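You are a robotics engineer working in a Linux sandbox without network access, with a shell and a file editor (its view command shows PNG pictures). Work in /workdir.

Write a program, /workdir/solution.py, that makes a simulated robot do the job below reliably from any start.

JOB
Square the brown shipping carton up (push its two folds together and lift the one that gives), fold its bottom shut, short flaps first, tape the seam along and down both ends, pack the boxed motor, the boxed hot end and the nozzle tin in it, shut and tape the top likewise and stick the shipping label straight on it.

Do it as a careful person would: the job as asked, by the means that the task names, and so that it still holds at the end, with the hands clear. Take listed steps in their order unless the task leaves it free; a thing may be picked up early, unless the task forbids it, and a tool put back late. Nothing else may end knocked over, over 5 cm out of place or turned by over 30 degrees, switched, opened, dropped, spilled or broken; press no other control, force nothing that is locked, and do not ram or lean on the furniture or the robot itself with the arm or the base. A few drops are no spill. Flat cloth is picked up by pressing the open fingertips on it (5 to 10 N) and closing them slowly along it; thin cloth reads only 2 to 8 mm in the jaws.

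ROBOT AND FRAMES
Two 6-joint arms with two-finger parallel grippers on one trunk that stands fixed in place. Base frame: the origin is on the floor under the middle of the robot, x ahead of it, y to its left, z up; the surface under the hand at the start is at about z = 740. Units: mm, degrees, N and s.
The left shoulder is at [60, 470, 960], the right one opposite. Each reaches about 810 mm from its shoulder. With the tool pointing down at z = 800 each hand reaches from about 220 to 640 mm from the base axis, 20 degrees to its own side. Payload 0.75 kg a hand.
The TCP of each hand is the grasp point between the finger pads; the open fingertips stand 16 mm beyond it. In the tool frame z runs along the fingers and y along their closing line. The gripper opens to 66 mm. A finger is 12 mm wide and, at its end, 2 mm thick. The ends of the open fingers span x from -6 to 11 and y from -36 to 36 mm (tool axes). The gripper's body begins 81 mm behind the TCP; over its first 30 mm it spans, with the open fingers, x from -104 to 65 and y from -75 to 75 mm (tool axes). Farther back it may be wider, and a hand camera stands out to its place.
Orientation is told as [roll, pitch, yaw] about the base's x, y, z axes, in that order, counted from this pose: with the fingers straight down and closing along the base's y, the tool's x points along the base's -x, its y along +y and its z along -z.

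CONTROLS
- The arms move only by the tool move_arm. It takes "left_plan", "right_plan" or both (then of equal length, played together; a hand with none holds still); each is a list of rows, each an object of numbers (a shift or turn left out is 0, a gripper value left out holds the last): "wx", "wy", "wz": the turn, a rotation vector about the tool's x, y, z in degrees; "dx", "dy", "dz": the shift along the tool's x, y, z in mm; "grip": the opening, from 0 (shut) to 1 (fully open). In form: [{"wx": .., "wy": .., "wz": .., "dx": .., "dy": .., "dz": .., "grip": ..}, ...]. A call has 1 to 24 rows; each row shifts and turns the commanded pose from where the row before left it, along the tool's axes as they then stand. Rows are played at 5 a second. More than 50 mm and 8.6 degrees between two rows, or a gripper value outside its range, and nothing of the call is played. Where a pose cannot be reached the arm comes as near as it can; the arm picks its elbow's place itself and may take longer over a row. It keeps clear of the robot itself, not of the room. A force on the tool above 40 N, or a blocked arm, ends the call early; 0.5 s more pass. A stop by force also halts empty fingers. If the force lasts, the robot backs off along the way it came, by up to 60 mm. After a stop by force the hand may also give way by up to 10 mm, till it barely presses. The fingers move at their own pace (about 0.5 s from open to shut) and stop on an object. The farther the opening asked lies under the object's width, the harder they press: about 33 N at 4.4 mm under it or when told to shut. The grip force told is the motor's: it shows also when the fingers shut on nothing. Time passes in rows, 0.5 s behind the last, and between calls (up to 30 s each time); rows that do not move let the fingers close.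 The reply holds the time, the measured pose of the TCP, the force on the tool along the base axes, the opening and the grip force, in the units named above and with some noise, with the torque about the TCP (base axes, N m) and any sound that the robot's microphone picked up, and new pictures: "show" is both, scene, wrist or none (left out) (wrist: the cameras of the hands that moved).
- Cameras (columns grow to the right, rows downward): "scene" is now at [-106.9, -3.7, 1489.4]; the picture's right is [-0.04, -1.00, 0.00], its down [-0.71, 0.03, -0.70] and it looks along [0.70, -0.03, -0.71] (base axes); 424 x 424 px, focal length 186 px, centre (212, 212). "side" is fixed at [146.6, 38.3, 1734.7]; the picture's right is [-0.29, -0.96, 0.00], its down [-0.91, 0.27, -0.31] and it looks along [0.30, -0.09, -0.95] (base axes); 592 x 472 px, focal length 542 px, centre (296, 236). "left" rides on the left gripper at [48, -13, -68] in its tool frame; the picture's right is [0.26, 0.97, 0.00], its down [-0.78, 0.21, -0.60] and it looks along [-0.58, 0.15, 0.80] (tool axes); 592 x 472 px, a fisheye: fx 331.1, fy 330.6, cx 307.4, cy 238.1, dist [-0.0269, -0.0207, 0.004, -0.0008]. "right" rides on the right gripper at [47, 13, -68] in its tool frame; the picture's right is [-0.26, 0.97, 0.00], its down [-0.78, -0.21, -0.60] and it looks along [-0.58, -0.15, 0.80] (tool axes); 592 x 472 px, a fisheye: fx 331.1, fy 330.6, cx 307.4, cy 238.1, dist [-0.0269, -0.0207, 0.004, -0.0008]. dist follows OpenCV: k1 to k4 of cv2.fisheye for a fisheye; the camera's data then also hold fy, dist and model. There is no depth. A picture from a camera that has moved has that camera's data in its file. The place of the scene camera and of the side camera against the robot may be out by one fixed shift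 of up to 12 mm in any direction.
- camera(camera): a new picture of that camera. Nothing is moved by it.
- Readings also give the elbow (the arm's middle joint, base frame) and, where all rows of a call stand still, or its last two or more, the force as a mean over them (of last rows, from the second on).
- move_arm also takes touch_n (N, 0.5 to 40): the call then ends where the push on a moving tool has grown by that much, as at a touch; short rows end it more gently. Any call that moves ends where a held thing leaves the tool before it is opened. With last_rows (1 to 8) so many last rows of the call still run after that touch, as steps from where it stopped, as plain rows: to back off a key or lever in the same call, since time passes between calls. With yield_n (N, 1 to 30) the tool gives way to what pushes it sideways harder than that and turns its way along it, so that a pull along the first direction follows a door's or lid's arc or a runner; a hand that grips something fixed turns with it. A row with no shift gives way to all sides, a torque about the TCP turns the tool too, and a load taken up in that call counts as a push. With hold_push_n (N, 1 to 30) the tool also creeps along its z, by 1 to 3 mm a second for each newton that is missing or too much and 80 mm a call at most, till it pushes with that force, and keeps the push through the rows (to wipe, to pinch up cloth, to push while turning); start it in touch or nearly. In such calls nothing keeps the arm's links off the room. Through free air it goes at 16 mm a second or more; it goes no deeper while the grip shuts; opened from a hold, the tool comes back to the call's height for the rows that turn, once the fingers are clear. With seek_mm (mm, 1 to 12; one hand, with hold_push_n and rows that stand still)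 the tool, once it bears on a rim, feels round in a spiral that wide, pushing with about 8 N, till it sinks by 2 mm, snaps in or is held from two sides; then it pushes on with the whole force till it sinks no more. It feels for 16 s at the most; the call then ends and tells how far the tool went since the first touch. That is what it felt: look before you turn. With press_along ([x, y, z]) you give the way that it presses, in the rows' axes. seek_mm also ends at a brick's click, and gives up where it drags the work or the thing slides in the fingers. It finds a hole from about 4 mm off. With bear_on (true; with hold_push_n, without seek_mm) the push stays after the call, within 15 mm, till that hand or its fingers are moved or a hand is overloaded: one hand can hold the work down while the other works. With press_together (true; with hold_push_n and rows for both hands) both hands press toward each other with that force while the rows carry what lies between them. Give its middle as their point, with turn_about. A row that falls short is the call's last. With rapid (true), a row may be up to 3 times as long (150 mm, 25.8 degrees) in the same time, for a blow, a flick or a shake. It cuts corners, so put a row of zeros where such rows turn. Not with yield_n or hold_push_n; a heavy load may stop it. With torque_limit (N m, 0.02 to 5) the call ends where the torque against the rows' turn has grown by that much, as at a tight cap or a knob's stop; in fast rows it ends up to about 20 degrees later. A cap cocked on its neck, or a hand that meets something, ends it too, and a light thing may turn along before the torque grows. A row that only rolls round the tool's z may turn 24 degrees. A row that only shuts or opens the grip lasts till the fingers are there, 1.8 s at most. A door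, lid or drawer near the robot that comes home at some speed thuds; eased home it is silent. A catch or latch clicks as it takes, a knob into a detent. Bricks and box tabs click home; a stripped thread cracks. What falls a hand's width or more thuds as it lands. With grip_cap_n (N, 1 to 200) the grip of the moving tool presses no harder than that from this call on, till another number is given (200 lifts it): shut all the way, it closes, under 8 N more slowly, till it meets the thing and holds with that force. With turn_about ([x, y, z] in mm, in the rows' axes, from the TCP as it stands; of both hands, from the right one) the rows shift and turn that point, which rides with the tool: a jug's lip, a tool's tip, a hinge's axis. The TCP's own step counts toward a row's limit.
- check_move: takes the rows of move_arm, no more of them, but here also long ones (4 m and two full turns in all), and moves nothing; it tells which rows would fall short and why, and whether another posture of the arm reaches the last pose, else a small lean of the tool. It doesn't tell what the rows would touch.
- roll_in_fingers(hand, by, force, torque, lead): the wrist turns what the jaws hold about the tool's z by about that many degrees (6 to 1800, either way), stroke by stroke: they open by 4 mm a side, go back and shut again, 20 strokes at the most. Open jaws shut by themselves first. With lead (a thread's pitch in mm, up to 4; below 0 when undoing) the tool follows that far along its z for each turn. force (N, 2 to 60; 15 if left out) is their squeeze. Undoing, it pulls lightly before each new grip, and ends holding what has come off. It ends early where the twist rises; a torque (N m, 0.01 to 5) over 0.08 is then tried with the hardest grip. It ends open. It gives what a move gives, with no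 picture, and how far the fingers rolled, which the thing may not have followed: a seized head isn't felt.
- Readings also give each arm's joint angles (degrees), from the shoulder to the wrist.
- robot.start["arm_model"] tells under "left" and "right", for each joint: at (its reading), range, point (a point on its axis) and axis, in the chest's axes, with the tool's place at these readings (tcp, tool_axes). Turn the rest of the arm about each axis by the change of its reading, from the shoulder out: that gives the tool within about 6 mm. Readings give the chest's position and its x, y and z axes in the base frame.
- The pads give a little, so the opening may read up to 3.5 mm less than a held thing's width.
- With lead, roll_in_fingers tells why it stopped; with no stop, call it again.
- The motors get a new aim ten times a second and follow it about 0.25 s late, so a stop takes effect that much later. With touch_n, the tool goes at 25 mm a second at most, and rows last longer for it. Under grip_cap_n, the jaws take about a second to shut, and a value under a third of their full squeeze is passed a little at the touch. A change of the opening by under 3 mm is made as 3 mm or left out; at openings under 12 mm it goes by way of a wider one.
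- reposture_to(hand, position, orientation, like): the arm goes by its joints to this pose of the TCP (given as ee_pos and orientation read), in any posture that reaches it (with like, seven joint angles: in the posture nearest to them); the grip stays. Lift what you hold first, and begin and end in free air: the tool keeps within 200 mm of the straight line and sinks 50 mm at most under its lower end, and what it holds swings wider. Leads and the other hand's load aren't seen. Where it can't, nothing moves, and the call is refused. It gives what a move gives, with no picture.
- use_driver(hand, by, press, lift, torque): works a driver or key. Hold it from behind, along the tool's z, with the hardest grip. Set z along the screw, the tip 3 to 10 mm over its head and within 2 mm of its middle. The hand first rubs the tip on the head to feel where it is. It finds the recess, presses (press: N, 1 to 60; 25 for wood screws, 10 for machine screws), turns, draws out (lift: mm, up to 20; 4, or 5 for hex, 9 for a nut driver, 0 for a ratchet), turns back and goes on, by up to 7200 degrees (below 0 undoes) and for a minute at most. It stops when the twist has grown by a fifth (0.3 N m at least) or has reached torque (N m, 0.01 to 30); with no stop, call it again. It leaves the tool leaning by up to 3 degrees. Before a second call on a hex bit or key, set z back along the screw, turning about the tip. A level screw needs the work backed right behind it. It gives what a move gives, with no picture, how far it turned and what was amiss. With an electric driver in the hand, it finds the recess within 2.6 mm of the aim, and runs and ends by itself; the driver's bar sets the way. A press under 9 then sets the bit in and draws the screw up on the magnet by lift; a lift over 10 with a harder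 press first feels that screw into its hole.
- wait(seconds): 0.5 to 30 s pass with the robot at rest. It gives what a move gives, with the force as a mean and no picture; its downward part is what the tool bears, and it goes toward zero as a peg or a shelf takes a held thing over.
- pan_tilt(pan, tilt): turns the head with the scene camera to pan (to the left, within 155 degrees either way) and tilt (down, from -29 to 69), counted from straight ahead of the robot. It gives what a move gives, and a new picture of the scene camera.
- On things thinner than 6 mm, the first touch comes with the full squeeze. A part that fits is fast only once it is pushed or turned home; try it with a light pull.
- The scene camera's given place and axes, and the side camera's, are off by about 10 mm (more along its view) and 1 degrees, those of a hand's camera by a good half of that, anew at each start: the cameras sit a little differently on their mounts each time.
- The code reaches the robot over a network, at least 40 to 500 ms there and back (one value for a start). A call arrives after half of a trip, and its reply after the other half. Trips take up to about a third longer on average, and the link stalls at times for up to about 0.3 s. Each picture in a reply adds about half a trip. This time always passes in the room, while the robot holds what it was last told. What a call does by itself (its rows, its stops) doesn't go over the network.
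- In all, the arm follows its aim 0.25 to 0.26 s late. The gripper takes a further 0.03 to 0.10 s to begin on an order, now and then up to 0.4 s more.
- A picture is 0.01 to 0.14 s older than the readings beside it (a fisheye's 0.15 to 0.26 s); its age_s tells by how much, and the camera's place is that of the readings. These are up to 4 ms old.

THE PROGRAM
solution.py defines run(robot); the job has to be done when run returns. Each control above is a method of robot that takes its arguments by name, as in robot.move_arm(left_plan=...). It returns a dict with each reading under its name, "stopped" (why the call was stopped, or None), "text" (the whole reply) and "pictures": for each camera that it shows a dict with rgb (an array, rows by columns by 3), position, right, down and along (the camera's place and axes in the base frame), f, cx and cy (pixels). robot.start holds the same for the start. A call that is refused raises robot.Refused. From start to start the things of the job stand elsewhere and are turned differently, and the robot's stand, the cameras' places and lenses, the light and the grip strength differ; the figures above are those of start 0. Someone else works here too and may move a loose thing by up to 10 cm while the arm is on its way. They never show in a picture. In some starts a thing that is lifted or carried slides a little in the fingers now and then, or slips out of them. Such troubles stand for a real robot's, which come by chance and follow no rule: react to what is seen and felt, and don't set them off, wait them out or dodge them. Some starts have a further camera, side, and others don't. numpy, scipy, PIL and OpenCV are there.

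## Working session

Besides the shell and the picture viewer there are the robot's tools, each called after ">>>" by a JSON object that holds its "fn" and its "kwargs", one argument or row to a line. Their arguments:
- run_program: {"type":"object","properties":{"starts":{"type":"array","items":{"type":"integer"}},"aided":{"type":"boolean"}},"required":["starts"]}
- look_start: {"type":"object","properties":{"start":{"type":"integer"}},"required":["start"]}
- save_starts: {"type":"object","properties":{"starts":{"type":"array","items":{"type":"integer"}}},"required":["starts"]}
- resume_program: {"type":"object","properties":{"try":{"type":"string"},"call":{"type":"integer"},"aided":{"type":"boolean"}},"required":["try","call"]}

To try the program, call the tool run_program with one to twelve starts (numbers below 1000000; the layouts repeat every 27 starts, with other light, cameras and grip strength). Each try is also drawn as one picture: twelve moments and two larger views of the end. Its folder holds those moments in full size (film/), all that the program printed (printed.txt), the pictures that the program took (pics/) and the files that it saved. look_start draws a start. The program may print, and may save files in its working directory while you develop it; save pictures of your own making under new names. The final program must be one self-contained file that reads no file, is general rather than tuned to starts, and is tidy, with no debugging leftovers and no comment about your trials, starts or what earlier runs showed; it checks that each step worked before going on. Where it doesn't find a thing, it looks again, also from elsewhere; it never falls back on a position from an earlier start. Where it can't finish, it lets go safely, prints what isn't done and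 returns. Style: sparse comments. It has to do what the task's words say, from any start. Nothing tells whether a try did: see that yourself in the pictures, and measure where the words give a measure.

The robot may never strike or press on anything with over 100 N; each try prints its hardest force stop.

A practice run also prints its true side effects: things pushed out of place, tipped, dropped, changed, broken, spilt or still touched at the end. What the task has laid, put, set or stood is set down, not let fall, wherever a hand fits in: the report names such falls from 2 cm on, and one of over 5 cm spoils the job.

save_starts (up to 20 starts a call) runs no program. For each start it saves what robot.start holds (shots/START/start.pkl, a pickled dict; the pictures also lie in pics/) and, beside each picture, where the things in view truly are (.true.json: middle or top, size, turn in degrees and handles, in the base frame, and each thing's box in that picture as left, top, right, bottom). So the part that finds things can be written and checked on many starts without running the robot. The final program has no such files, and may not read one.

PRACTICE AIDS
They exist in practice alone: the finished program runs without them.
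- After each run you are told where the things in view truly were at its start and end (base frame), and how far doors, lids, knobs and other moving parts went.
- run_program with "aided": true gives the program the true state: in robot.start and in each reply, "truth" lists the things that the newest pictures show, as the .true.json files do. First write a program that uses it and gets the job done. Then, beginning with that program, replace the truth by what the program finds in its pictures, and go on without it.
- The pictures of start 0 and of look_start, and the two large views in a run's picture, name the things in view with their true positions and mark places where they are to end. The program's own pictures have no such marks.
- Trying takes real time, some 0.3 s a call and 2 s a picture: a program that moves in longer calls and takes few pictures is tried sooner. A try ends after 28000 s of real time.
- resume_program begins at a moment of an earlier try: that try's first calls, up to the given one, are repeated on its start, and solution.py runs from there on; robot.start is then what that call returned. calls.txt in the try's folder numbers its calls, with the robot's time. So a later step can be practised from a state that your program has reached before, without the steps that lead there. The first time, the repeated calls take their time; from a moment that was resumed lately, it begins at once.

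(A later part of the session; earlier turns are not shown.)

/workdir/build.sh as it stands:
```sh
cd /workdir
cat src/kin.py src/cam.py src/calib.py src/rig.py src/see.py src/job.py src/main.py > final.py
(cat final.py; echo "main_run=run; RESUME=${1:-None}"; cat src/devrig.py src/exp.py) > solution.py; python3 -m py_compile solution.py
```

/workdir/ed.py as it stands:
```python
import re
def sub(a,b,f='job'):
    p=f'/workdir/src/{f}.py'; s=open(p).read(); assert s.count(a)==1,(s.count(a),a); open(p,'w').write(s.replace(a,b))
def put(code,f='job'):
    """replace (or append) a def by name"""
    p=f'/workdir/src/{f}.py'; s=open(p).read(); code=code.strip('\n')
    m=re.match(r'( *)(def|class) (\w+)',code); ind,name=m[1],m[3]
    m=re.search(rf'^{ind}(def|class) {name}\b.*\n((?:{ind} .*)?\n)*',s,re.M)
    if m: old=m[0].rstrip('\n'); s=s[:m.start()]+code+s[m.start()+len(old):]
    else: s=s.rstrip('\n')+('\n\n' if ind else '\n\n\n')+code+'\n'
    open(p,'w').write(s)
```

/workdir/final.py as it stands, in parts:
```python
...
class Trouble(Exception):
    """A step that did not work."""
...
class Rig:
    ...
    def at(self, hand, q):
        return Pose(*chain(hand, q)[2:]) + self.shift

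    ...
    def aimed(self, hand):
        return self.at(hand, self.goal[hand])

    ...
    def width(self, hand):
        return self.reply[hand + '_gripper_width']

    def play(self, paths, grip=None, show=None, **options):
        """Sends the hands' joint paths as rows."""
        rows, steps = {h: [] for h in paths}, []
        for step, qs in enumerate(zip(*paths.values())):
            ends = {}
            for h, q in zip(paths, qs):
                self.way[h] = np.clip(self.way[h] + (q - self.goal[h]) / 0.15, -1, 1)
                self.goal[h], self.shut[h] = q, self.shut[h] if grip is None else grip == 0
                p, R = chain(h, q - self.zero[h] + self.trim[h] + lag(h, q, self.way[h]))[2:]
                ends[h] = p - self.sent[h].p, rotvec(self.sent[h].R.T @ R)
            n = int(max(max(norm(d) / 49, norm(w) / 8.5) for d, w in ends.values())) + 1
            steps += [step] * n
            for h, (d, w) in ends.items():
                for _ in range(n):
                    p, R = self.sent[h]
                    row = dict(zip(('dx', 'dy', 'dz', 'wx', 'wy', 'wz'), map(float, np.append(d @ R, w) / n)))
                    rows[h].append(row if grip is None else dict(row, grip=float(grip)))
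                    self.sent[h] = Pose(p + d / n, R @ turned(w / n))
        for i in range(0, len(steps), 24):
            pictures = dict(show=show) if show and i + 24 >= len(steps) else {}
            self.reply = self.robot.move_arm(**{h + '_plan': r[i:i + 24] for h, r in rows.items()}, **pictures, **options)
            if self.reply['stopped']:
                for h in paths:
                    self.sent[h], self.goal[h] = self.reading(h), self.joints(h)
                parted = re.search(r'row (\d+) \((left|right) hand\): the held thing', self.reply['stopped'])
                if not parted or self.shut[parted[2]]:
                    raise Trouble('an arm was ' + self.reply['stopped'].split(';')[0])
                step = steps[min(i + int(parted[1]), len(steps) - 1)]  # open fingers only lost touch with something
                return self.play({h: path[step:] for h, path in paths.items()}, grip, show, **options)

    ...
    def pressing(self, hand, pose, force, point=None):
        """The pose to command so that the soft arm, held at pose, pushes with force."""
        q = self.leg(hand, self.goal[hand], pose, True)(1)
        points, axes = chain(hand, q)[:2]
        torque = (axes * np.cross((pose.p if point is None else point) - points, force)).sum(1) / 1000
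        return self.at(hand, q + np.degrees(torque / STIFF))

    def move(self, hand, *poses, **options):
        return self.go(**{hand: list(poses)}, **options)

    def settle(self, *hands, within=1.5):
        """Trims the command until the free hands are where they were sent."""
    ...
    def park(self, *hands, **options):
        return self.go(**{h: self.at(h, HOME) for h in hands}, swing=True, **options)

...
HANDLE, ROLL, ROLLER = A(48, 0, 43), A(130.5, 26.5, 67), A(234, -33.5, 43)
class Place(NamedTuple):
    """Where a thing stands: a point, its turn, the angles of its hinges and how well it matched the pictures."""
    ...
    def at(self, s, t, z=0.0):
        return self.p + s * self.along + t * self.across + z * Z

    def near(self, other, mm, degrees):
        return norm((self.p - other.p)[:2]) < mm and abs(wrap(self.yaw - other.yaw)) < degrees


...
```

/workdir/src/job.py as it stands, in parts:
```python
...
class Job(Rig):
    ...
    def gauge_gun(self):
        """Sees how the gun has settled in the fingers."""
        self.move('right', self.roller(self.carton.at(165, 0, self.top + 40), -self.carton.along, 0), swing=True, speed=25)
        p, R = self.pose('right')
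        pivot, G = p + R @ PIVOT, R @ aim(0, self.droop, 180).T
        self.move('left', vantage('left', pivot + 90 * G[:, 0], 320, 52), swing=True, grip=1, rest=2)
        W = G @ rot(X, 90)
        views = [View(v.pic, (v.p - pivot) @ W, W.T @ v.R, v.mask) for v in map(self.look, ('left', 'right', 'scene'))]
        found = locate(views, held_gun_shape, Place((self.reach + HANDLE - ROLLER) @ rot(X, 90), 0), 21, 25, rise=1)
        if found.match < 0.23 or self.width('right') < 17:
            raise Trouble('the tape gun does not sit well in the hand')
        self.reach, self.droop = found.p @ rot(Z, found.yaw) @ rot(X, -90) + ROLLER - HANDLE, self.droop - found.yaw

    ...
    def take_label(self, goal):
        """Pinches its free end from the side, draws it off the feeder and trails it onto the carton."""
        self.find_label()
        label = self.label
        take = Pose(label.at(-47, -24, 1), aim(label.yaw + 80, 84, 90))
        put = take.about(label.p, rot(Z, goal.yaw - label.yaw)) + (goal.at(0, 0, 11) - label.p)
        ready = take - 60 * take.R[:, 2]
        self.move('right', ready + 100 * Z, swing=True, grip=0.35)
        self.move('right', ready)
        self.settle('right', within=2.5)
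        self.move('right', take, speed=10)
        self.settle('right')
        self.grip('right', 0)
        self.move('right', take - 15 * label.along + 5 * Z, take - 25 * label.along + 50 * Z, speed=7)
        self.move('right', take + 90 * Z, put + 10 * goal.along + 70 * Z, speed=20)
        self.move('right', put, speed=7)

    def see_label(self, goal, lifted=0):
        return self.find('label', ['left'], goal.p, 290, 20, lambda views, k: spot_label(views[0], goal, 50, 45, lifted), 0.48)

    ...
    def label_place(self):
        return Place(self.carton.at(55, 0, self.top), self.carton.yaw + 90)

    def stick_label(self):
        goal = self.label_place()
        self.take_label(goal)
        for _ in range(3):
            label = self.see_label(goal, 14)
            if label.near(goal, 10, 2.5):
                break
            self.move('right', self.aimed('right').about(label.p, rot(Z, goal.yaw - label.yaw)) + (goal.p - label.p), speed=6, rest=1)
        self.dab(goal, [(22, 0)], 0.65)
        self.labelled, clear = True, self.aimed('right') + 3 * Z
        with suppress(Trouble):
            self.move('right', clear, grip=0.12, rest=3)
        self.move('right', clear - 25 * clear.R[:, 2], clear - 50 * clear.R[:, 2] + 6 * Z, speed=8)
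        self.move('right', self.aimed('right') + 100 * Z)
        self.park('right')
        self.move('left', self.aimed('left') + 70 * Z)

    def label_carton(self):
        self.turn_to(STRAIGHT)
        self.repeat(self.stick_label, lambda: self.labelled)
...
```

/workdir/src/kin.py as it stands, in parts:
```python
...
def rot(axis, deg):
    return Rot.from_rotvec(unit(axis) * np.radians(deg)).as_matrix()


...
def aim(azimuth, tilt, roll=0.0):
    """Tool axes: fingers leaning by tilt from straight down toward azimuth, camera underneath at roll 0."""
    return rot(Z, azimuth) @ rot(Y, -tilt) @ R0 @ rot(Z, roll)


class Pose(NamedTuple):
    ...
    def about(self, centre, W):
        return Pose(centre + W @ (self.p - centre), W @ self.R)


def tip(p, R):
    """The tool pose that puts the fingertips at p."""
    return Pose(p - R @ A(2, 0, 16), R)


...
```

View /workdir/v/a.jpg

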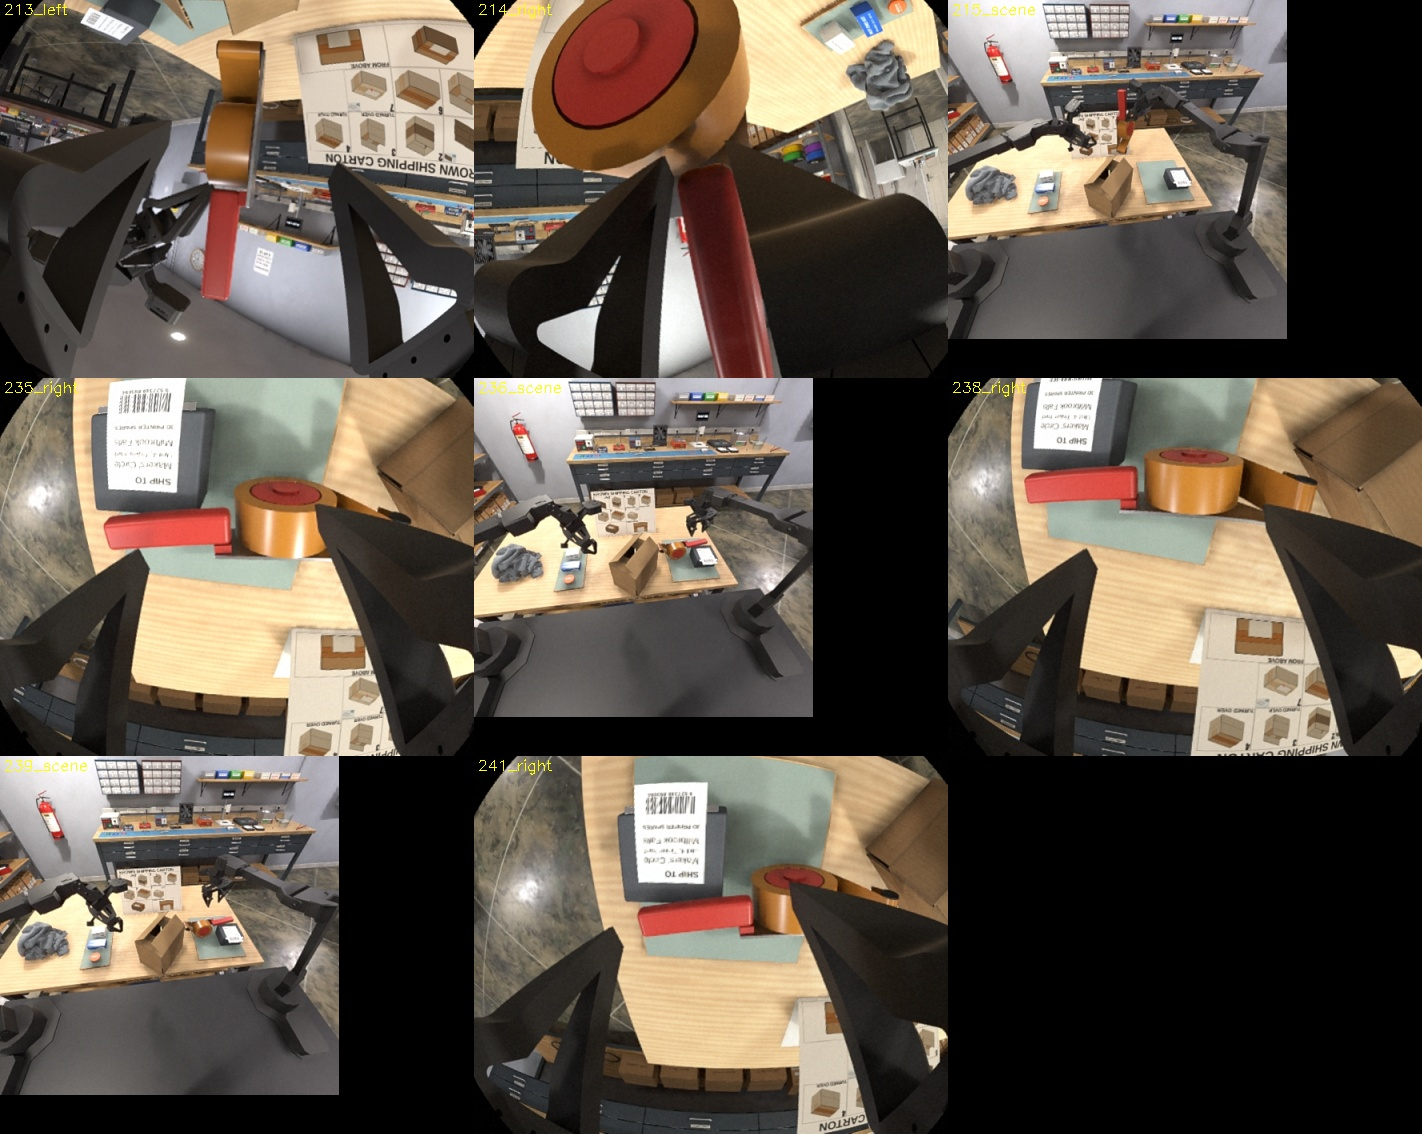

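```bash
cd /workdir; for d in runs/109_* runs/110_*; do echo "${d##*/}: $(grep -a "SEE held_gu" $d/log.txt | awk '{printf "%s %s %s %s %s %s | ",$1,$4,$5,$6,$7,$9}')"; done; grep -a -B1 -A3 "SEE gun_sha" runs/109_start115/log.txt | grep -aE "gun_sha|TROUB|held" | head -20
```

```text
109_start108: #212 [-5 9 -3] -7 m0.32 | #222 [-6 7 -1] -5 m0.32 | #515 [-13 11 -2] -5 m0.34 | #525 [-16 11 -2] 0 m0.32 | 
109_start111: #189 [-16 15 -1] -6 m0.34 | #199 [-21 12 0] 1 m0.35 | #487 [-21 14 -1] 2 m0.35 | #497 [-20 15 0] 2 m0.35 | 
109_start113: #180 [-18 14 -0] -2 m0.36 | #190 [-19 13 0] -1 m0.36 | #479 [-16 13 -1] 2 m0.37 | #489 [-17 13 -1] 0 m0.36 | #558 [-18 12 -1] 3 m0.37 | 
109_start115: #208 [-17 15 1] -5 m0.34 | #218 [-22 13 -0] 1 m0.32 | #503 [-17 14 -0] -0 m0.33 | #513 [-12 15 -1] -5 m0.33 | 
109_start116: #190 [-17 8 -1] -0 m0.36 | #200 [-19 7 -1] 1 m0.36 | #511 [-16 7 -2] 4 m0.37 | 
109_start117: #254 [-12 15 -1] -5 m0.35 | #264 [-10 12 1] 0 m0.33 | #608 [-17 11 -1] 4 m0.36 | 
109_start119: #182 [-16 13 -2] -3 m0.37 | #192 [-19 12 -1] 0 m0.35 | #477 [-18 10 -2] 4 m0.38 | 
109_start120: #185 [-17 14 -1] -3 m0.35 | #195 [-19 14 -0] 0 m0.37 | #483 [-17 12 -1] 1 m0.38 | #493 [-18 12 0] 0 m0.36 | 
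109_start121: #176 [-17 14 -2] -5 m0.35 | #186 [-20 12 -1] 2 m0.34 | #461 [-17 15 -2] -5 m0.37 | #471 [-20 14 -1] 0 m0.34 | 
109_start23: #169 [-17 16 -1] -5 m0.33 | #179 [-21 13 -1] -0 m0.33 | #468 [-19 12 -2] 4 m0.34 | 
110_start136: #188 [-16 13 -0] 0 m0.32 | #198 [-17 13 1] 1 m0.32 | #492 [-19 14 -1] -0 m0.35 | #502 [-21 14 -1] 2 m0.36 | 
110_start137: #175 [-18 14 -1] -6 m0.35 | #185 [-18 12 -0] 0 m0.36 | #475 [-17 13 -1] -6 m0.37 | #485 [-20 12 -0] 0 m0.35 | 
110_start139: #179 [-17 14 -0] -5 m0.33 | #189 [-20 12 1] 1 m0.34 | #475 [-21 14 0] 3 m0.34 | 
110_start141: #179 [-16 15 -0] -5 m0.36 | #189 [-21 13 -0] -1 m0.36 | #503 [-14 13 -0] -6 m0.36 | #513 [-14 12 -1] -1 m0.37 | 
110_start145: #188 [-17 17 -1] -5 m0.34 | #198 [-18 15 -1] 1 m0.33 | #489 [-16 15 -1] -2 m0.37 | #499 [-17 15 -0] -0 m0.34 | 
110_start149: #228 [-16 11 -1] -6 m0.38 | #238 [-19 9 1] -1 m0.36 | #529 [-11 12 -2] -6 m0.37 | #539 [-14 11 -1] -0 m0.36 | 
110_start150: #174 [-19 18 -2] -5 m0.34 | #184 [-21 14 -0] 3 m0.34 | #463 [-19 12 -1] 1 m0.35 | #473 [-18 12 -1] -0 m0.36 | 
110_start151: #175 [-17 14 -1] -2 m0.34 | #185 [-19 13 -1] 0 m0.32 | #479 [-15 13 -2] 2 m0.35 | #489 [-17 14 -0] 0 m0.33 | #561 [-15 15 -1] 2 m0.37 | #571 [-12 15 -0] -1 m0.34 | 
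110_start152: #182 [-14 15 -1] -2 m0.34 | #192 [-17 15 -1] 2 m0.36 | #493 [-16 11 -0] 3 m0.36 | 
110_start153: #181 [-21 -21 -0] 2 m0.32 | 
110_start154: #185 [-17 14 -0] -1 m0.35 | #195 [-19 14 -1] 0 m0.33 | #479 [-20 13 -1] 4 m0.37 | 
110_start155: #179 [-18 13 -1] -3 m0.35 | #189 [-20 12 0] -1 m0.34 | #471 [-19 12 -1] 3 m0.36 | 
#164 SEE gun_sha [391 -295 740] 5 [] m0.57
#169 SEE gun_sha [391 -296 737] 5 [] m0.77
#172 SEE gun_sha [391 -281 737] 3 [] m0.80
STOP 174 stopped in row 6 (right hand): the held thing left the tool; the commanded pose is now the meas
TROUBLE 174 an arm was stopped in row 6 (right hand): the held thing left the tool ['tape_seam:1211', 'tape_once:1194', 'take_gun:1111']
#192 SEE gun_sha [338 -320 737] 4 [] m0.58
#197 SEE gun_sha [336 -319 737] 3 [] m0.82
#200 SEE gun_sha [336 -300 737] -1 [] m0.82
#208 SEE held_gu [-17 15 1] -5 [] m0.34
#218 SEE held_gu [-22 13 -0] 1 [] m0.32
#485 SEE gun_sha [386 -281 737] 5 [] m0.55
#492 SEE gun_sha [384 -281 737] 5 [] m0.81
#495 SEE gun_sha [384 -283 737] 6 [] m0.78
#503 SEE held_gu [-17 14 -0] -0 [] m0.33
#513 SEE held_gu [-12 15 -1] -5 [] m0.33
```

```bash
cd /workdir; cat > /tmp/e.py <<'EOF'
from ed import *
sub("(goal.at(0, 0, 11) - label.p)","(goal.at(0, 0, 20) - label.p)")
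put('''
    def dab(self, label, points):
        """Presses on the label at each of the points, and stays on the last."""
        def down_and_up(pose):
            return pose + 18 * Z, pose + 3 * Z, *[self.pressing('left', pose, -6.5 * Z)] * 2, pose + 3 * Z, pose + 18 * Z

        poses = [tip(label.at(*point), aim(label.yaw - 90, 30)) for point in points]
        self.move('left', poses[0] + 50 * Z, swing=True, grip=0)
        self.move('left', poses[0] + 22 * Z, speed=15)
        self.settle('left', within=2.5)
        self.move('left', *[step for pose in poses for step in down_and_up(pose)][:-2], speed=10)
''')
put('''
    def stick_label(self):
        """The left hand pins the far end while the right one slides out lengthwise, which does not turn the label."""
        goal = self.label_place()
        self.take_label(goal)
        label = self.see_label(goal, 20)
        for _ in range(3):
            if not label.near(goal, 10, 2):
                self.move('right', self.aimed('right').about(label.p, rot(Z, goal.yaw - label.yaw)) + (goal.p - label.p), speed=6, rest=1)
                label = self.see_label(goal, 20)
        self.dab(label, [(46, -22)])
        self.labelled, clear = True, self.aimed('right') + 4 * Z
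        with suppress(Trouble):
            self.move('right', clear, grip=0.15, rest=3)
        self.move('right', clear - 35 * label.along, speed=6)
        self.move('right', clear - 35 * label.along - 50 * clear.R[:, 2] + 100 * Z, speed=20)
        self.park('right')
        self.move('left', self.aimed('left') + 70 * Z)
''')
sub("for h, path in paths.items()}, grip, show, **options)","for h, path in paths.items()}, grip=grip, show=show, **options)",'rig')
sub('''        if found.match < 0.23 or self.width('right') < 17:
            raise Trouble('the tape gun does not sit well in the hand')
''','''        sunk = 13 - found.p[1]
        if found.match < 0.23 or self.width('right') < 17 or sunk > 14:
            self.loads['right'] += max(sunk, 0) * (found.match >= 0.23) * Z
            raise Trouble('the tape gun does not sit well in the hand')
''')
sub("Place((self.reach + HANDLE - ROLLER) @ rot(X, 90), 0), 21, 25, rise=1)","Place((self.reach + HANDLE - ROLLER) @ rot(X, 90), 0), 28, 25, rise=1)")
EOF
./py /tmp/e.py; sh build.sh; ./py dry.py 2>&1 | tail -7; sed -n 1,60p src/kin.py | grep -n -A22 "class Pose"; for d in runs/110_*; do echo "${d##*start}: $(grep -a "swz" $d/log.txt | sed -e 's/.*swz//' -e 's/ w \([0-9.]*\) .*/w\1/' | tr '\n' ' ')"; done
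```

```text
NEAR fold_short_flaps:1042 right 11 [ 11. -36.  16.] 0 1
WARN turn_carton:1006 right 1 [262 -222 1003] [51 14 127 36 12 -48]
TAPE False
WARN turn_carton:1008 right 1 [262 -222 1003] [51 14 127 36 12 -48]
The carton is packed, taped and labelled.
cpu 4
dry ok
136: [-87 1 19]w21.8 [-68 0 11]w21.8 [135 7 -9]w21.8 [125 9 -62]w22.8 [170 7 -68]w22.8 [-86 11 19]w21.8 [-64 3 11]w21.8 [133 12 -6]w21.8 [128 15 -64]w23.1 [176 11 -68]w23.1 
137: [-82 6 16]w22.0 [-60 -1 11]w22.0 [136 4 -12]w22.0 [127 -0 -75]w24.5 [186 -5 -78]w24.5 [-84 1 15]w22.0 [-56 -2 11]w22.0 [136 15 -9]w22.0 [127 15 -68]w24.1 [177 9 -75]w24.1 
139: [-92 5 19]w21.8 [-69 1 11]w21.8 [130 2 -10]w21.8 [126 8 -68]w23.5 [173 3 -72]w23.5 [-95 -1 14]w21.8 [-74 -5 12]w21.8 [136 1 -14]w22.2 [129 -8 -70]w24.1 [180 -16 -74]w24.1 
141: [-86 8 16]w21.9 [-68 -2 12]w21.9 [136 -1 -12]w22.3 [127 -4 -73]w25.0 [183 -3 -73]w24.8 [-84 4 18]w21.9 [-63 -9 11]w21.9 [138 9 -8]w22.0 [129 -13 -71]w25.4 [180 -2 -72]w23.8 
145: [-89 4 16]w21.8 [-69 -3 12]w21.8 [133 -1 -9]w21.8 [129 -5 -72]w24.4 [174 10 -69]w23.5 [-90 10 16]w21.8 [-71 6 12]w21.8 [130 14 -6]w21.8 [132 -20 -66]w24.6 [164 8 -64]w22.3 
149: [-90 -0 23]w21.8 [-62 1 11]w22.0 [135 0 -1]w21.8 [124 9 -57]w22.9 [179 5 -63]w22.9 [-84 -3 20]w22.0 [-62 -7 11]w21.8 [137 8 -8]w21.8 [128 -2 -67]w24.1 [177 0 -68]w23.2 
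150: [-86 18 15]w22.1 [-68 6 12]w21.8 [134 0 -10]w21.8 [125 2 -70]w24.2 [182 1 -74]w24.2 [-92 -2 14]w22.1 [-60 -4 11]w22.1 [135 5 -13]w22.1 [128 -5 -72]w24.7 [182 -13 -76]w24.7 
151: [-87 5 15]w21.9 [-68 2 12]w21.9 [132 2 -11]w21.9 [126 7 -68]w23.8 [183 2 -72]w24.0 [-89 -1 14]w21.9 [-73 -5 12]w21.9 [134 -20 -9]w21.9 [132 -42 -59]w24.0 [169 -27 -64]w23.0 [-85 10 16]w21.9 [-63 4 12]w21.9 [139 12 -8]w21.9 [131 -13 -64]w24.0 [180 -3 -67]w23.5 
152: [-92 3 22]w21.8 [-65 0 11]w21.8 [131 2 -2]w21.8 [126 -5 -60]w23.7 [178 -8 -63]w23.7 [-91 -1 19]w21.8 [-68 -6 11]w21.8 [130 -0 -4]w21.8 [127 -7 -63]w23.7 [174 -9 -66]w23.7 
153: 
154: [-84 3 17]w21.8 [-66 -3 11]w21.8 [133 -2 -13]w22.0 [127 -1 -71]w23.8 [178 -6 -74]w23.8 [-86 2 15]w22.0 [-64 -2 11]w21.8 [135 5 -12]w22.0 [129 -12 -69]w24.1 [168 5 -72]w22.9 
155: [-91 2 20]w21.8 [-67 -3 11]w21.8 [130 -2 -3]w21.8 [125 10 -62]w23.1 [174 6 -66]w23.1 [-89 1 15]w21.8 [-69 -3 11]w21.8 [132 4 -12]w21.8 [129 -5 -70]w23.7 [173 -3 -73]w23.5 
```

>>> {"fn": "run_program", "kwargs": {
  "starts": [156,157,159,160,161,164,176,178,180,181],
  "aided": true
}}

```text
start 156: the program ran to its end; ended at 1305 s after 623 calls; force stops 0; side effects: none; picture: runs/111_start156/film.png
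truly, at the start (base frame, mm): boxed motor middle [538.0, 313.0, 775.0], turned -90.0 degrees; brown shipping carton inside top [409.0, 91.0, 818.0], turned -87.0 degrees; boxed hot end middle [446.0, 321.0, 769.0], turned -99.0 degrees; nozzle tin middle [356.0, 326.0, 766.0], turned -95.0 degrees; shipping label middle [419.0, -405.0, 829.0], turned -99.0 degrees; brown shipping carton back bottom flap middle [371.0, -61.0, 751.0], turned to 0.0 degrees (shut 90.0, open 0.0); brown shipping carton back wall middle [460.0, -57.0, 751.0], turned to 178.0 degrees (shut 90.0, open 0.0); brown shipping carton front bottom flap middle [364.0, 89.0, 742.0], turned to 0.0 degrees (shut 90.0, open 0.0); brown shipping carton left bottom flap middle [367.0, 124.0, 748.0], turned to 0.0 degrees (shut 90.0, open 0.0); brown shipping carton back top flap middle [549.0, -53.0, 751.0], turned to 0.0 degrees (shut 90.0, open 0.0); brown shipping carton left wall middle [452.0, 128.0, 748.0], turned to 2.0 degrees (shut 90.0, open 0.0); brown shipping carton front top flap middle [542.0, 97.0, 742.0], turned to 0.0 degrees (shut 90.0, open 0.0); red tape gun middle [505.0, -268.0, 783.0], turned -7.0 degrees; brown shipping carton left top flap middle [537.0, 132.0, 748.0], turned to 0.0 degrees (shut 90.0, open 0.0); order board middle [448.0, 321.0, 747.0], turned -95.0 degrees; packing tool board middle [494.0, -348.0, 747.0], turned -99.0 degrees
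truly, at the end (base frame, mm): brown shipping carton middle [469.0, 19.0, 792.0], turned -88.0 degrees; boxed motor middle [348.0, 11.0, 766.0], turned -88.0 degrees; boxed hot end middle [431.0, 8.0, 762.0], turned -87.0 degrees; nozzle tin middle [391.0, 80.0, 759.0], turned -103.0 degrees; shipping label middle [393.0, -45.0, 845.0], turned -88.0 degrees; label feeder middle [445.0, -409.0, 791.0], turned -99.0 degrees; order board middle [448.0, 321.0, 747.0], turned -95.0 degrees; packing tool board middle [495.0, -348.0, 747.0], turned -99.0 degrees; red tape gun middle [506.0, -253.0, 783.0], turned -7.0 degrees; brown shipping carton left wall middle [388.0, 124.0, 792.0], turned to 87.4 degrees (shut 90.0, open 0.0); brown shipping carton left top flap middle [391.0, 86.0, 839.0], turned to 90.0 degrees (shut 90.0, open 0.0); brown shipping carton right wall middle [396.0, -99.0, 792.0], turned to 87.4 degrees (shut 90.0, open 0.0); brown shipping carton right top flap middle [394.0, -61.0, 839.0], turned to 90.0 degrees (shut 90.0, open 0.0); grey work t-shirt middle [522.0, 633.0, 784.0], its own corners (two of the hem, then the upper outer ends) [[428.0, 625.0, 743.0], [532.0, 651.0, 742.0], [441.0, 504.0, 752.0], [453.0, 692.0, 741.0]], the middle of its top edge [632.0, 601.0, 745.0], 12% lying open
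truly, parts that move: brown shipping carton back bottom flap turns from 90 (shut) to 0 (open) degrees: 0 at the start, -25.3 to 90.4 on the way, 90 at the end; brown shipping carton back wall turns from 90 (shut) to 0 (open) degrees: 178 at the start, 45 to 178 on the way, 92.6 at the end; brown shipping carton front bottom flap turns from 90 (shut) to 0 (open) degrees: 0 at the start, -2.7 to 90.3 on the way, 90 at the end; brown shipping carton left bottom flap turns from 90 (shut) to 0 (open) degrees: 0 at the start, -1.5 to 154.8 on the way, 89.7 at the end; brown shipping carton back top flap turns from 90 (shut) to 0 (open) degrees: 0 at the start, -59.9 to 90.4 on the way, 90.2 at the end; brown shipping carton left wall turns from 90 (shut) to 0 (open) degrees: 2 at the start, 2 to 135 on the way, 87.4 at the end; brown shipping carton front top flap turns from 90 (shut) to 0 (open) degrees: 0 at the start, -57.8 to 90.4 on the way, 90.3 at the end; brown shipping carton left top flap turns from 90 (shut) to 0 (open) degrees: 0 at the start, -1.2 to 151.7 on the way, 90 at the end
The carton is packed, taped and labelled.
cpu 218

start 157: the program ran to its end; ended at 1539 s after 604 calls; force stops 0; side effects: none; picture: runs/111_start157/film.png
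truly, at the start (base frame, mm): brown shipping carton middle [456.0, 72.0, 742.0], turned -104.0 degrees; boxed motor middle [557.0, 310.0, 775.0], turned -109.0 degrees; brown shipping carton inside top [413.0, 83.0, 818.0], turned -104.0 degrees; boxed hot end middle [472.0, 347.0, 769.0], turned -118.0 degrees; nozzle tin middle [389.0, 380.0, 766.0], turned -114.0 degrees; shipping label middle [398.0, -423.0, 829.0], turned -93.0 degrees; brown shipping carton back bottom flap middle [333.0, -51.0, 751.0], turned to 0.0 degrees (shut 90.0, open 0.0); brown shipping carton back wall middle [420.0, -73.0, 751.0], turned to 178.0 degrees (shut 90.0, open 0.0); order board middle [474.0, 346.0, 747.0], turned -114.0 degrees; brown shipping carton left bottom flap middle [382.0, 127.0, 748.0], turned to 0.0 degrees (shut 90.0, open 0.0); brown shipping carton front bottom flap middle [370.0, 94.0, 742.0], turned to 0.0 degrees (shut 90.0, open 0.0); brown shipping carton back top flap middle [506.0, -95.0, 751.0], turned to 0.0 degrees (shut 90.0, open 0.0); brown shipping carton left wall middle [464.0, 106.0, 748.0], turned to 2.0 degrees (shut 90.0, open 0.0); brown shipping carton front top flap middle [542.0, 51.0, 742.0], turned to 0.0 degrees (shut 90.0, open 0.0); red tape gun middle [468.0, -278.0, 783.0], turned -1.0 degrees; brown shipping carton left top flap middle [547.0, 86.0, 748.0], turned to 0.0 degrees (shut 90.0, open 0.0)
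truly, at the end (base frame, mm): brown shipping carton middle [470.0, 24.0, 792.0], turned -88.0 degrees; boxed motor middle [350.0, 15.0, 766.0], turned -85.0 degrees; brown shipping carton inside top [394.0, 21.0, 748.0], turned -88.0 degrees; boxed hot end middle [432.0, 16.0, 762.0], turned -89.0 degrees; nozzle tin middle [390.0, 85.0, 759.0], turned -123.0 degrees; shipping label middle [396.0, -39.0, 845.0], turned -89.0 degrees; label feeder middle [424.0, -424.0, 791.0], turned -93.0 degrees; packing tool board middle [467.0, -359.0, 747.0], turned -93.0 degrees; red tape gun middle [468.0, -261.0, 783.0], turned -1.0 degrees; order board middle [474.0, 346.0, 747.0], turned -114.0 degrees; brown shipping carton left wall middle [389.0, 130.0, 792.0], turned to 87.4 degrees (shut 90.0, open 0.0); brown shipping carton left top flap middle [392.0, 92.0, 839.0], turned to 90.0 degrees (shut 90.0, open 0.0); brown shipping carton right wall middle [398.0, -94.0, 792.0], turned to 87.4 degrees (shut 90.0, open 0.0); brown shipping carton right top flap middle [395.0, -56.0, 839.0], turned to 90.0 degrees (shut 90.0, open 0.0); grey work t-shirt middle [522.0, 632.0, 784.0], its own corners (two of the hem, then the upper outer ends) [[428.0, 624.0, 743.0], [532.0, 651.0, 742.0], [441.0, 504.0, 752.0], [453.0, 692.0, 741.0]], the middle of its top edge [632.0, 600.0, 745.0], 12% lying open
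truly, parts that move: brown shipping carton back bottom flap turns from 90 (shut) to 0 (open) degrees: 0 at the start, -24.3 to 90.3 on the way, 90 at the end; brown shipping carton back wall turns from 90 (shut) to 0 (open) degrees: 178 at the start, 45 to 178 on the way, 92.6 at the end; brown shipping carton left bottom flap turns from 90 (shut) to 0 (open) degrees: 0 at the start, -1.5 to 155.7 on the way, 89.7 at the end; brown shipping carton front bottom flap turns from 90 (shut) to 0 (open) degrees: 0 at the start, -2.1 to 90.4 on the way, 90 at the end; brown shipping carton back top flap turns from 90 (shut) to 0 (open) degrees: 0 at the start, -59.1 to 90.4 on the way, 90.2 at the end; brown shipping carton left wall turns from 90 (shut) to 0 (open) degrees: 2 at the start, 2 to 135 on the way, 87.4 at the end; brown shipping carton front top flap turns from 90 (shut) to 0 (open) degrees: 0 at the start, -60.5 to 90.4 on the way, 90.3 at the end; brown shipping carton left top flap turns from 90 (shut) to 0 (open) degrees: 0 at the start, -1.1 to 152.2 on the way, 90 at the end
The carton is packed, taped and labelled.
cpu 198

start 159: the program ran to its end; ended at 1719 s after 755 calls; force stops 0; side effects: none; picture: runs/111_start159/film.png
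truly, at the start (base frame, mm): brown shipping carton middle [434.0, 100.0, 742.0], turned -68.0 degrees; boxed motor middle [544.0, 331.0, 775.0], turned -102.0 degrees; brown shipping carton inside top [393.0, 83.0, 818.0], turned -68.0 degrees; boxed hot end middle [456.0, 358.0, 769.0], turned -111.0 degrees; nozzle tin middle [369.0, 380.0, 766.0], turned -107.0 degrees; shipping label middle [401.0, -419.0, 829.0], turned -83.0 degrees; brown shipping carton back bottom flap middle [408.0, -72.0, 751.0], turned to 0.0 degrees (shut 90.0, open 0.0); brown shipping carton back wall middle [490.0, -39.0, 751.0], turned to 178.0 degrees (shut 90.0, open 0.0); brown shipping carton front bottom flap middle [352.0, 67.0, 742.0], turned to 0.0 degrees (shut 90.0, open 0.0); order board middle [458.0, 357.0, 747.0], turned -107.0 degrees; brown shipping carton left bottom flap middle [342.0, 101.0, 748.0], turned to 0.0 degrees (shut 90.0, open 0.0); red tape gun middle [446.0, -263.0, 783.0], turned 9.0 degrees; brown shipping carton left wall middle [421.0, 132.0, 748.0], turned to 2.0 degrees (shut 90.0, open 0.0); brown shipping carton back top flap middle [573.0, -6.0, 751.0], turned to 0.0 degrees (shut 90.0, open 0.0); brown shipping carton left top flap middle [500.0, 164.0, 748.0], turned to 0.0 degrees (shut 90.0, open 0.0); brown shipping carton front top flap middle [516.0, 133.0, 742.0], turned to 0.0 degrees (shut 90.0, open 0.0)
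truly, at the end (base frame, mm): brown shipping carton middle [480.0, 14.0, 792.0], turned -88.0 degrees; boxed motor middle [359.0, 10.0, 766.0], turned -86.0 degrees; brown shipping carton inside top [404.0, 12.0, 748.0], turned -88.0 degrees; boxed hot end middle [444.0, 8.0, 762.0], turned -87.0 degrees; nozzle tin middle [404.0, 78.0, 759.0], turned -114.0 degrees; shipping label middle [403.0, -49.0, 845.0], turned -89.0 degrees; label feeder middle [427.0, -416.0, 791.0], turned -83.0 degrees; order board middle [458.0, 357.0, 747.0], turned -107.0 degrees; packing tool board middle [458.0, -344.0, 747.0], turned -83.0 degrees; red tape gun middle [443.0, -251.0, 783.0], turned 7.0 degrees; brown shipping carton left wall middle [400.0, 120.0, 792.0], turned to 87.4 degrees (shut 90.0, open 0.0); brown shipping carton left top flap middle [403.0, 82.0, 839.0], turned to 90.0 degrees (shut 90.0, open 0.0); grey work t-shirt middle [522.0, 632.0, 784.0], its own corners (two of the hem, then the upper outer ends) [[428.0, 624.0, 743.0], [532.0, 651.0, 742.0], [441.0, 504.0, 752.0], [453.0, 692.0, 741.0]], the middle of its top edge [632.0, 600.0, 745.0], 12% lying open; brown shipping carton right wall middle [408.0, -103.0, 792.0], turned to 87.4 degrees (shut 90.0, open 0.0); brown shipping carton right top flap middle [405.0, -65.0, 839.0], turned to 90.0 degrees (shut 90.0, open 0.0)
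truly, parts that move: brown shipping carton back bottom flap turns from 90 (shut) to 0 (open) degrees: 0 at the start, -23.9 to 90.3 on the way, 90 at the end; brown shipping carton back wall turns from 90 (shut) to 0 (open) degrees: 178 at the start, 45 to 178 on the way, 92.6 at the end; brown shipping carton front bottom flap turns from 90 (shut) to 0 (open) degrees: 0 at the start, -3.1 to 90.3 on the way, 90 at the end; brown shipping carton left bottom flap turns from 90 (shut) to 0 (open) degrees: 0 at the start, -1.2 to 154.6 on the way, 89.7 at the end; brown shipping carton left wall turns from 90 (shut) to 0 (open) degrees: 2 at the start, 2 to 135 on the way, 87.4 at the end; brown shipping carton back top flap turns from 90 (shut) to 0 (open) degrees: 0 at the start, -59 to 90.4 on the way, 90.2 at the end; brown shipping carton left top flap turns from 90 (shut) to 0 (open) degrees: 0 at the start, -1.3 to 151.3 on the way, 90 at the end; brown shipping carton front top flap turns from 90 (shut) to 0 (open) degrees: 0 at the start, -60.7 to 90.4 on the way, 90.3 at the end
The carton is packed, taped and labelled.
cpu 236

start 160: the program ran to its end; ended at 1232 s after 574 calls; force stops 0; side effects: none; picture: runs/111_start160/film.png
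truly, at the start (base frame, mm): brown shipping carton middle [411.0, 81.0, 742.0], turned -88.0 degrees; boxed motor middle [559.0, 348.0, 775.0], turned -73.0 degrees; brown shipping carton inside top [367.0, 80.0, 818.0], turned -88.0 degrees; boxed hot end middle [469.0, 328.0, 769.0], turned -82.0 degrees; nozzle tin middle [382.0, 305.0, 766.0], turned -78.0 degrees; shipping label middle [446.0, -446.0, 829.0], turned -84.0 degrees; brown shipping carton back bottom flap middle [327.0, -72.0, 751.0], turned to 0.0 degrees (shut 90.0, open 0.0); brown shipping carton back wall middle [416.0, -69.0, 751.0], turned to 178.0 degrees (shut 90.0, open 0.0); brown shipping carton front bottom flap middle [323.0, 78.0, 742.0], turned to 0.0 degrees (shut 90.0, open 0.0); brown shipping carton back top flap middle [505.0, -66.0, 751.0], turned to 0.0 degrees (shut 90.0, open 0.0); brown shipping carton left bottom flap middle [326.0, 114.0, 748.0], turned to 0.0 degrees (shut 90.0, open 0.0); brown shipping carton left wall middle [410.0, 116.0, 748.0], turned to 2.0 degrees (shut 90.0, open 0.0); brown shipping carton front top flap middle [500.0, 84.0, 742.0], turned to 0.0 degrees (shut 90.0, open 0.0); order board middle [471.0, 329.0, 747.0], turned -78.0 degrees; brown shipping carton left top flap middle [495.0, 119.0, 748.0], turned to 0.0 degrees (shut 90.0, open 0.0); red tape gun middle [492.0, -291.0, 783.0], turned 8.0 degrees
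truly, at the end (base frame, mm): brown shipping carton middle [470.0, 24.0, 792.0], turned -87.0 degrees; boxed motor middle [348.0, 13.0, 766.0], turned -83.0 degrees; brown shipping carton inside top [394.0, 21.0, 748.0], turned -87.0 degrees; boxed hot end middle [433.0, 13.0, 762.0], turned -87.0 degrees; nozzle tin middle [393.0, 83.0, 759.0], turned -84.0 degrees; shipping label middle [396.0, -36.0, 845.0], turned -89.0 degrees; label feeder middle [472.0, -443.0, 791.0], turned -84.0 degrees; order board middle [471.0, 329.0, 747.0], turned -78.0 degrees; red tape gun middle [487.0, -278.0, 783.0], turned 7.0 degrees; packing tool board middle [503.0, -371.0, 747.0], turned -84.0 degrees; brown shipping carton left top flap middle [392.0, 91.0, 839.0], turned to 90.0 degrees (shut 90.0, open 0.0); brown shipping carton left wall middle [388.0, 129.0, 792.0], turned to 87.4 degrees (shut 90.0, open 0.0); brown shipping carton right wall middle [399.0, -94.0, 792.0], turned to 87.4 degrees (shut 90.0, open 0.0); brown shipping carton right top flap middle [396.0, -56.0, 839.0], turned to 90.0 degrees (shut 90.0, open 0.0); grey work t-shirt middle [522.0, 632.0, 784.0], its own corners (two of the hem, then the upper outer ends) [[428.0, 624.0, 743.0], [532.0, 651.0, 742.0], [441.0, 504.0, 752.0], [453.0, 692.0, 741.0]], the middle of its top edge [632.0, 600.0, 745.0], 12% lying open
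truly, parts that move: brown shipping carton back bottom flap turns from 90 (shut) to 0 (open) degrees: 0 at the start, -23.8 to 90.3 on the way, 90 at the end; brown shipping carton back wall turns from 90 (shut) to 0 (open) degrees: 178 at the start, 45 to 178 on the way, 92.6 at the end; brown shipping carton front bottom flap turns from 90 (shut) to 0 (open) degrees: 0 at the start, -3.2 to 90.3 on the way, 90 at the end; brown shipping carton back top flap turns from 90 (shut) to 0 (open) degrees: 0 at the start, -60.6 to 90.4 on the way, 90.2 at the end; brown shipping carton left bottom flap turns from 90 (shut) to 0 (open) degrees: 0 at the start, -4.5 to 155.3 on the way, 89.7 at the end; brown shipping carton left wall turns from 90 (shut) to 0 (open) degrees: 2 at the start, 2 to 135 on the way, 87.4 at the end; brown shipping carton front top flap turns from 90 (shut) to 0 (open) degrees: 0 at the start, -61 to 90.4 on the way, 90.3 at the end; brown shipping carton left top flap turns from 90 (shut) to 0 (open) degrees: 0 at the start, -1 to 152.2 on the way, 90 at the end
The carton is packed, taped and labelled.
cpu 203

start 161: the program ran to its end; ended at 1299 s after 611 calls; force stops 0; side effects: none; picture: runs/111_start161/film.png
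truly, at the start (base frame, mm): brown shipping carton middle [429.0, 75.0, 742.0], turned -94.0 degrees; boxed motor middle [566.0, 317.0, 775.0], turned -107.0 degrees; brown shipping carton inside top [384.0, 78.0, 818.0], turned -94.0 degrees; boxed hot end middle [480.0, 351.0, 769.0], turned -116.0 degrees; nozzle tin middle [395.0, 381.0, 766.0], turned -112.0 degrees; shipping label middle [398.0, -430.0, 829.0], turned -99.0 degrees; brown shipping carton back bottom flap middle [328.0, -68.0, 751.0], turned to 0.0 degrees (shut 90.0, open 0.0); brown shipping carton back wall middle [417.0, -75.0, 751.0], turned to 178.0 degrees (shut 90.0, open 0.0); brown shipping carton front bottom flap middle [340.0, 82.0, 742.0], turned to 0.0 degrees (shut 90.0, open 0.0); brown shipping carton back top flap middle [506.0, -81.0, 751.0], turned to 0.0 degrees (shut 90.0, open 0.0); brown shipping carton left bottom flap middle [347.0, 116.0, 748.0], turned to 0.0 degrees (shut 90.0, open 0.0); order board middle [482.0, 350.0, 747.0], turned -112.0 degrees; brown shipping carton left wall middle [431.0, 110.0, 748.0], turned to 2.0 degrees (shut 90.0, open 0.0); brown shipping carton front top flap middle [517.0, 68.0, 742.0], turned to 0.0 degrees (shut 90.0, open 0.0); brown shipping carton left top flap middle [516.0, 103.0, 748.0], turned to 0.0 degrees (shut 90.0, open 0.0); red tape gun middle [483.0, -292.0, 783.0], turned -7.0 degrees
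truly, at the end (base frame, mm): brown shipping carton middle [471.0, 11.0, 792.0], turned -89.0 degrees; boxed motor middle [349.0, 4.0, 766.0], turned -84.0 degrees; brown shipping carton inside top [394.0, 9.0, 748.0], turned -89.0 degrees; boxed hot end middle [433.0, 2.0, 762.0], turned -90.0 degrees; nozzle tin middle [393.0, 75.0, 759.0], turned -120.0 degrees; shipping label middle [391.0, -52.0, 845.0], turned -90.0 degrees; label feeder middle [423.0, -434.0, 791.0], turned -99.0 degrees; packing tool board middle [473.0, -373.0, 747.0], turned -99.0 degrees; order board middle [482.0, 350.0, 747.0], turned -112.0 degrees; red tape gun middle [486.0, -277.0, 783.0], turned -7.0 degrees; brown shipping carton left wall middle [392.0, 118.0, 792.0], turned to 87.4 degrees (shut 90.0, open 0.0); brown shipping carton left top flap middle [394.0, 80.0, 839.0], turned to 90.0 degrees (shut 90.0, open 0.0); brown shipping carton right wall middle [396.0, -106.0, 792.0], turned to 87.4 degrees (shut 90.0, open 0.0); brown shipping carton right top flap middle [394.0, -68.0, 839.0], turned to 90.0 degrees (shut 90.0, open 0.0); grey work t-shirt middle [522.0, 633.0, 784.0], its own corners (two of the hem, then the upper outer ends) [[428.0, 625.0, 743.0], [532.0, 651.0, 742.0], [441.0, 504.0, 752.0], [453.0, 692.0, 741.0]], the middle of its top edge [632.0, 601.0, 745.0], 12% lying open; brown shipping carton back top flap middle [355.0, 2.0, 843.0], turned to 90.2 degrees (shut 90.0, open 0.0)
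truly, parts that move: brown shipping carton back bottom flap turns from 90 (shut) to 0 (open) degrees: 0 at the start, -22.8 to 90.4 on the way, 90 at the end; brown shipping carton back wall turns from 90 (shut) to 0 (open) degrees: 178 at the start, 45 to 178 on the way, 92.6 at the end; brown shipping carton front bottom flap turns from 90 (shut) to 0 (open) degrees: 0 at the start, -3.2 to 90.4 on the way, 90 at the end; brown shipping carton back top flap turns from 90 (shut) to 0 (open) degrees: 0 at the start, -60.2 to 90.4 on the way, 90.2 at the end; brown shipping carton left bottom flap turns from 90 (shut) to 0 (open) degrees: 0 at the start, -0.5 to 156.3 on the way, 89.7 at the end; brown shipping carton left wall turns from 90 (shut) to 0 (open) degrees: 2 at the start, 2 to 135 on the way, 87.4 at the end; brown shipping carton front top flap turns from 90 (shut) to 0 (open) degrees: 0 at the start, -58.4 to 90.3 on the way, 90.3 at the end; brown shipping carton left top flap turns from 90 (shut) to 0 (open) degrees: 0 at the start, -1.2 to 152.3 on the way, 90 at the end
The carton is packed, taped and labelled.
cpu 202

start 164: the program ran to its end; ended at 1308 s after 603 calls; force stops 0; side effects: none; picture: runs/111_start164/film.png
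truly, at the start (base frame, mm): brown shipping carton middle [457.0, 70.0, 742.0], turned -94.0 degrees; boxed motor middle [539.0, 323.0, 775.0], turned -107.0 degrees; brown shipping carton inside top [412.0, 74.0, 818.0], turned -94.0 degrees; boxed hot end middle [454.0, 357.0, 769.0], turned -116.0 degrees; nozzle tin middle [369.0, 387.0, 766.0], turned -112.0 degrees; shipping label middle [385.0, -443.0, 829.0], turned -91.0 degrees; brown shipping carton back bottom flap middle [356.0, -72.0, 751.0], turned to 0.0 degrees (shut 90.0, open 0.0); brown shipping carton back wall middle [445.0, -79.0, 751.0], turned to 178.0 degrees (shut 90.0, open 0.0); brown shipping carton front bottom flap middle [368.0, 77.0, 742.0], turned to 0.0 degrees (shut 90.0, open 0.0); brown shipping carton left bottom flap middle [375.0, 112.0, 748.0], turned to 0.0 degrees (shut 90.0, open 0.0); order board middle [455.0, 356.0, 747.0], turned -112.0 degrees; brown shipping carton left wall middle [459.0, 105.0, 748.0], turned to 2.0 degrees (shut 90.0, open 0.0); brown shipping carton back top flap middle [534.0, -86.0, 751.0], turned to 0.0 degrees (shut 90.0, open 0.0); brown shipping carton front top flap middle [545.0, 63.0, 742.0], turned to 0.0 degrees (shut 90.0, open 0.0); brown shipping carton left top flap middle [544.0, 99.0, 748.0], turned to 0.0 degrees (shut 90.0, open 0.0); red tape gun middle [450.0, -295.0, 783.0], turned 1.0 degrees
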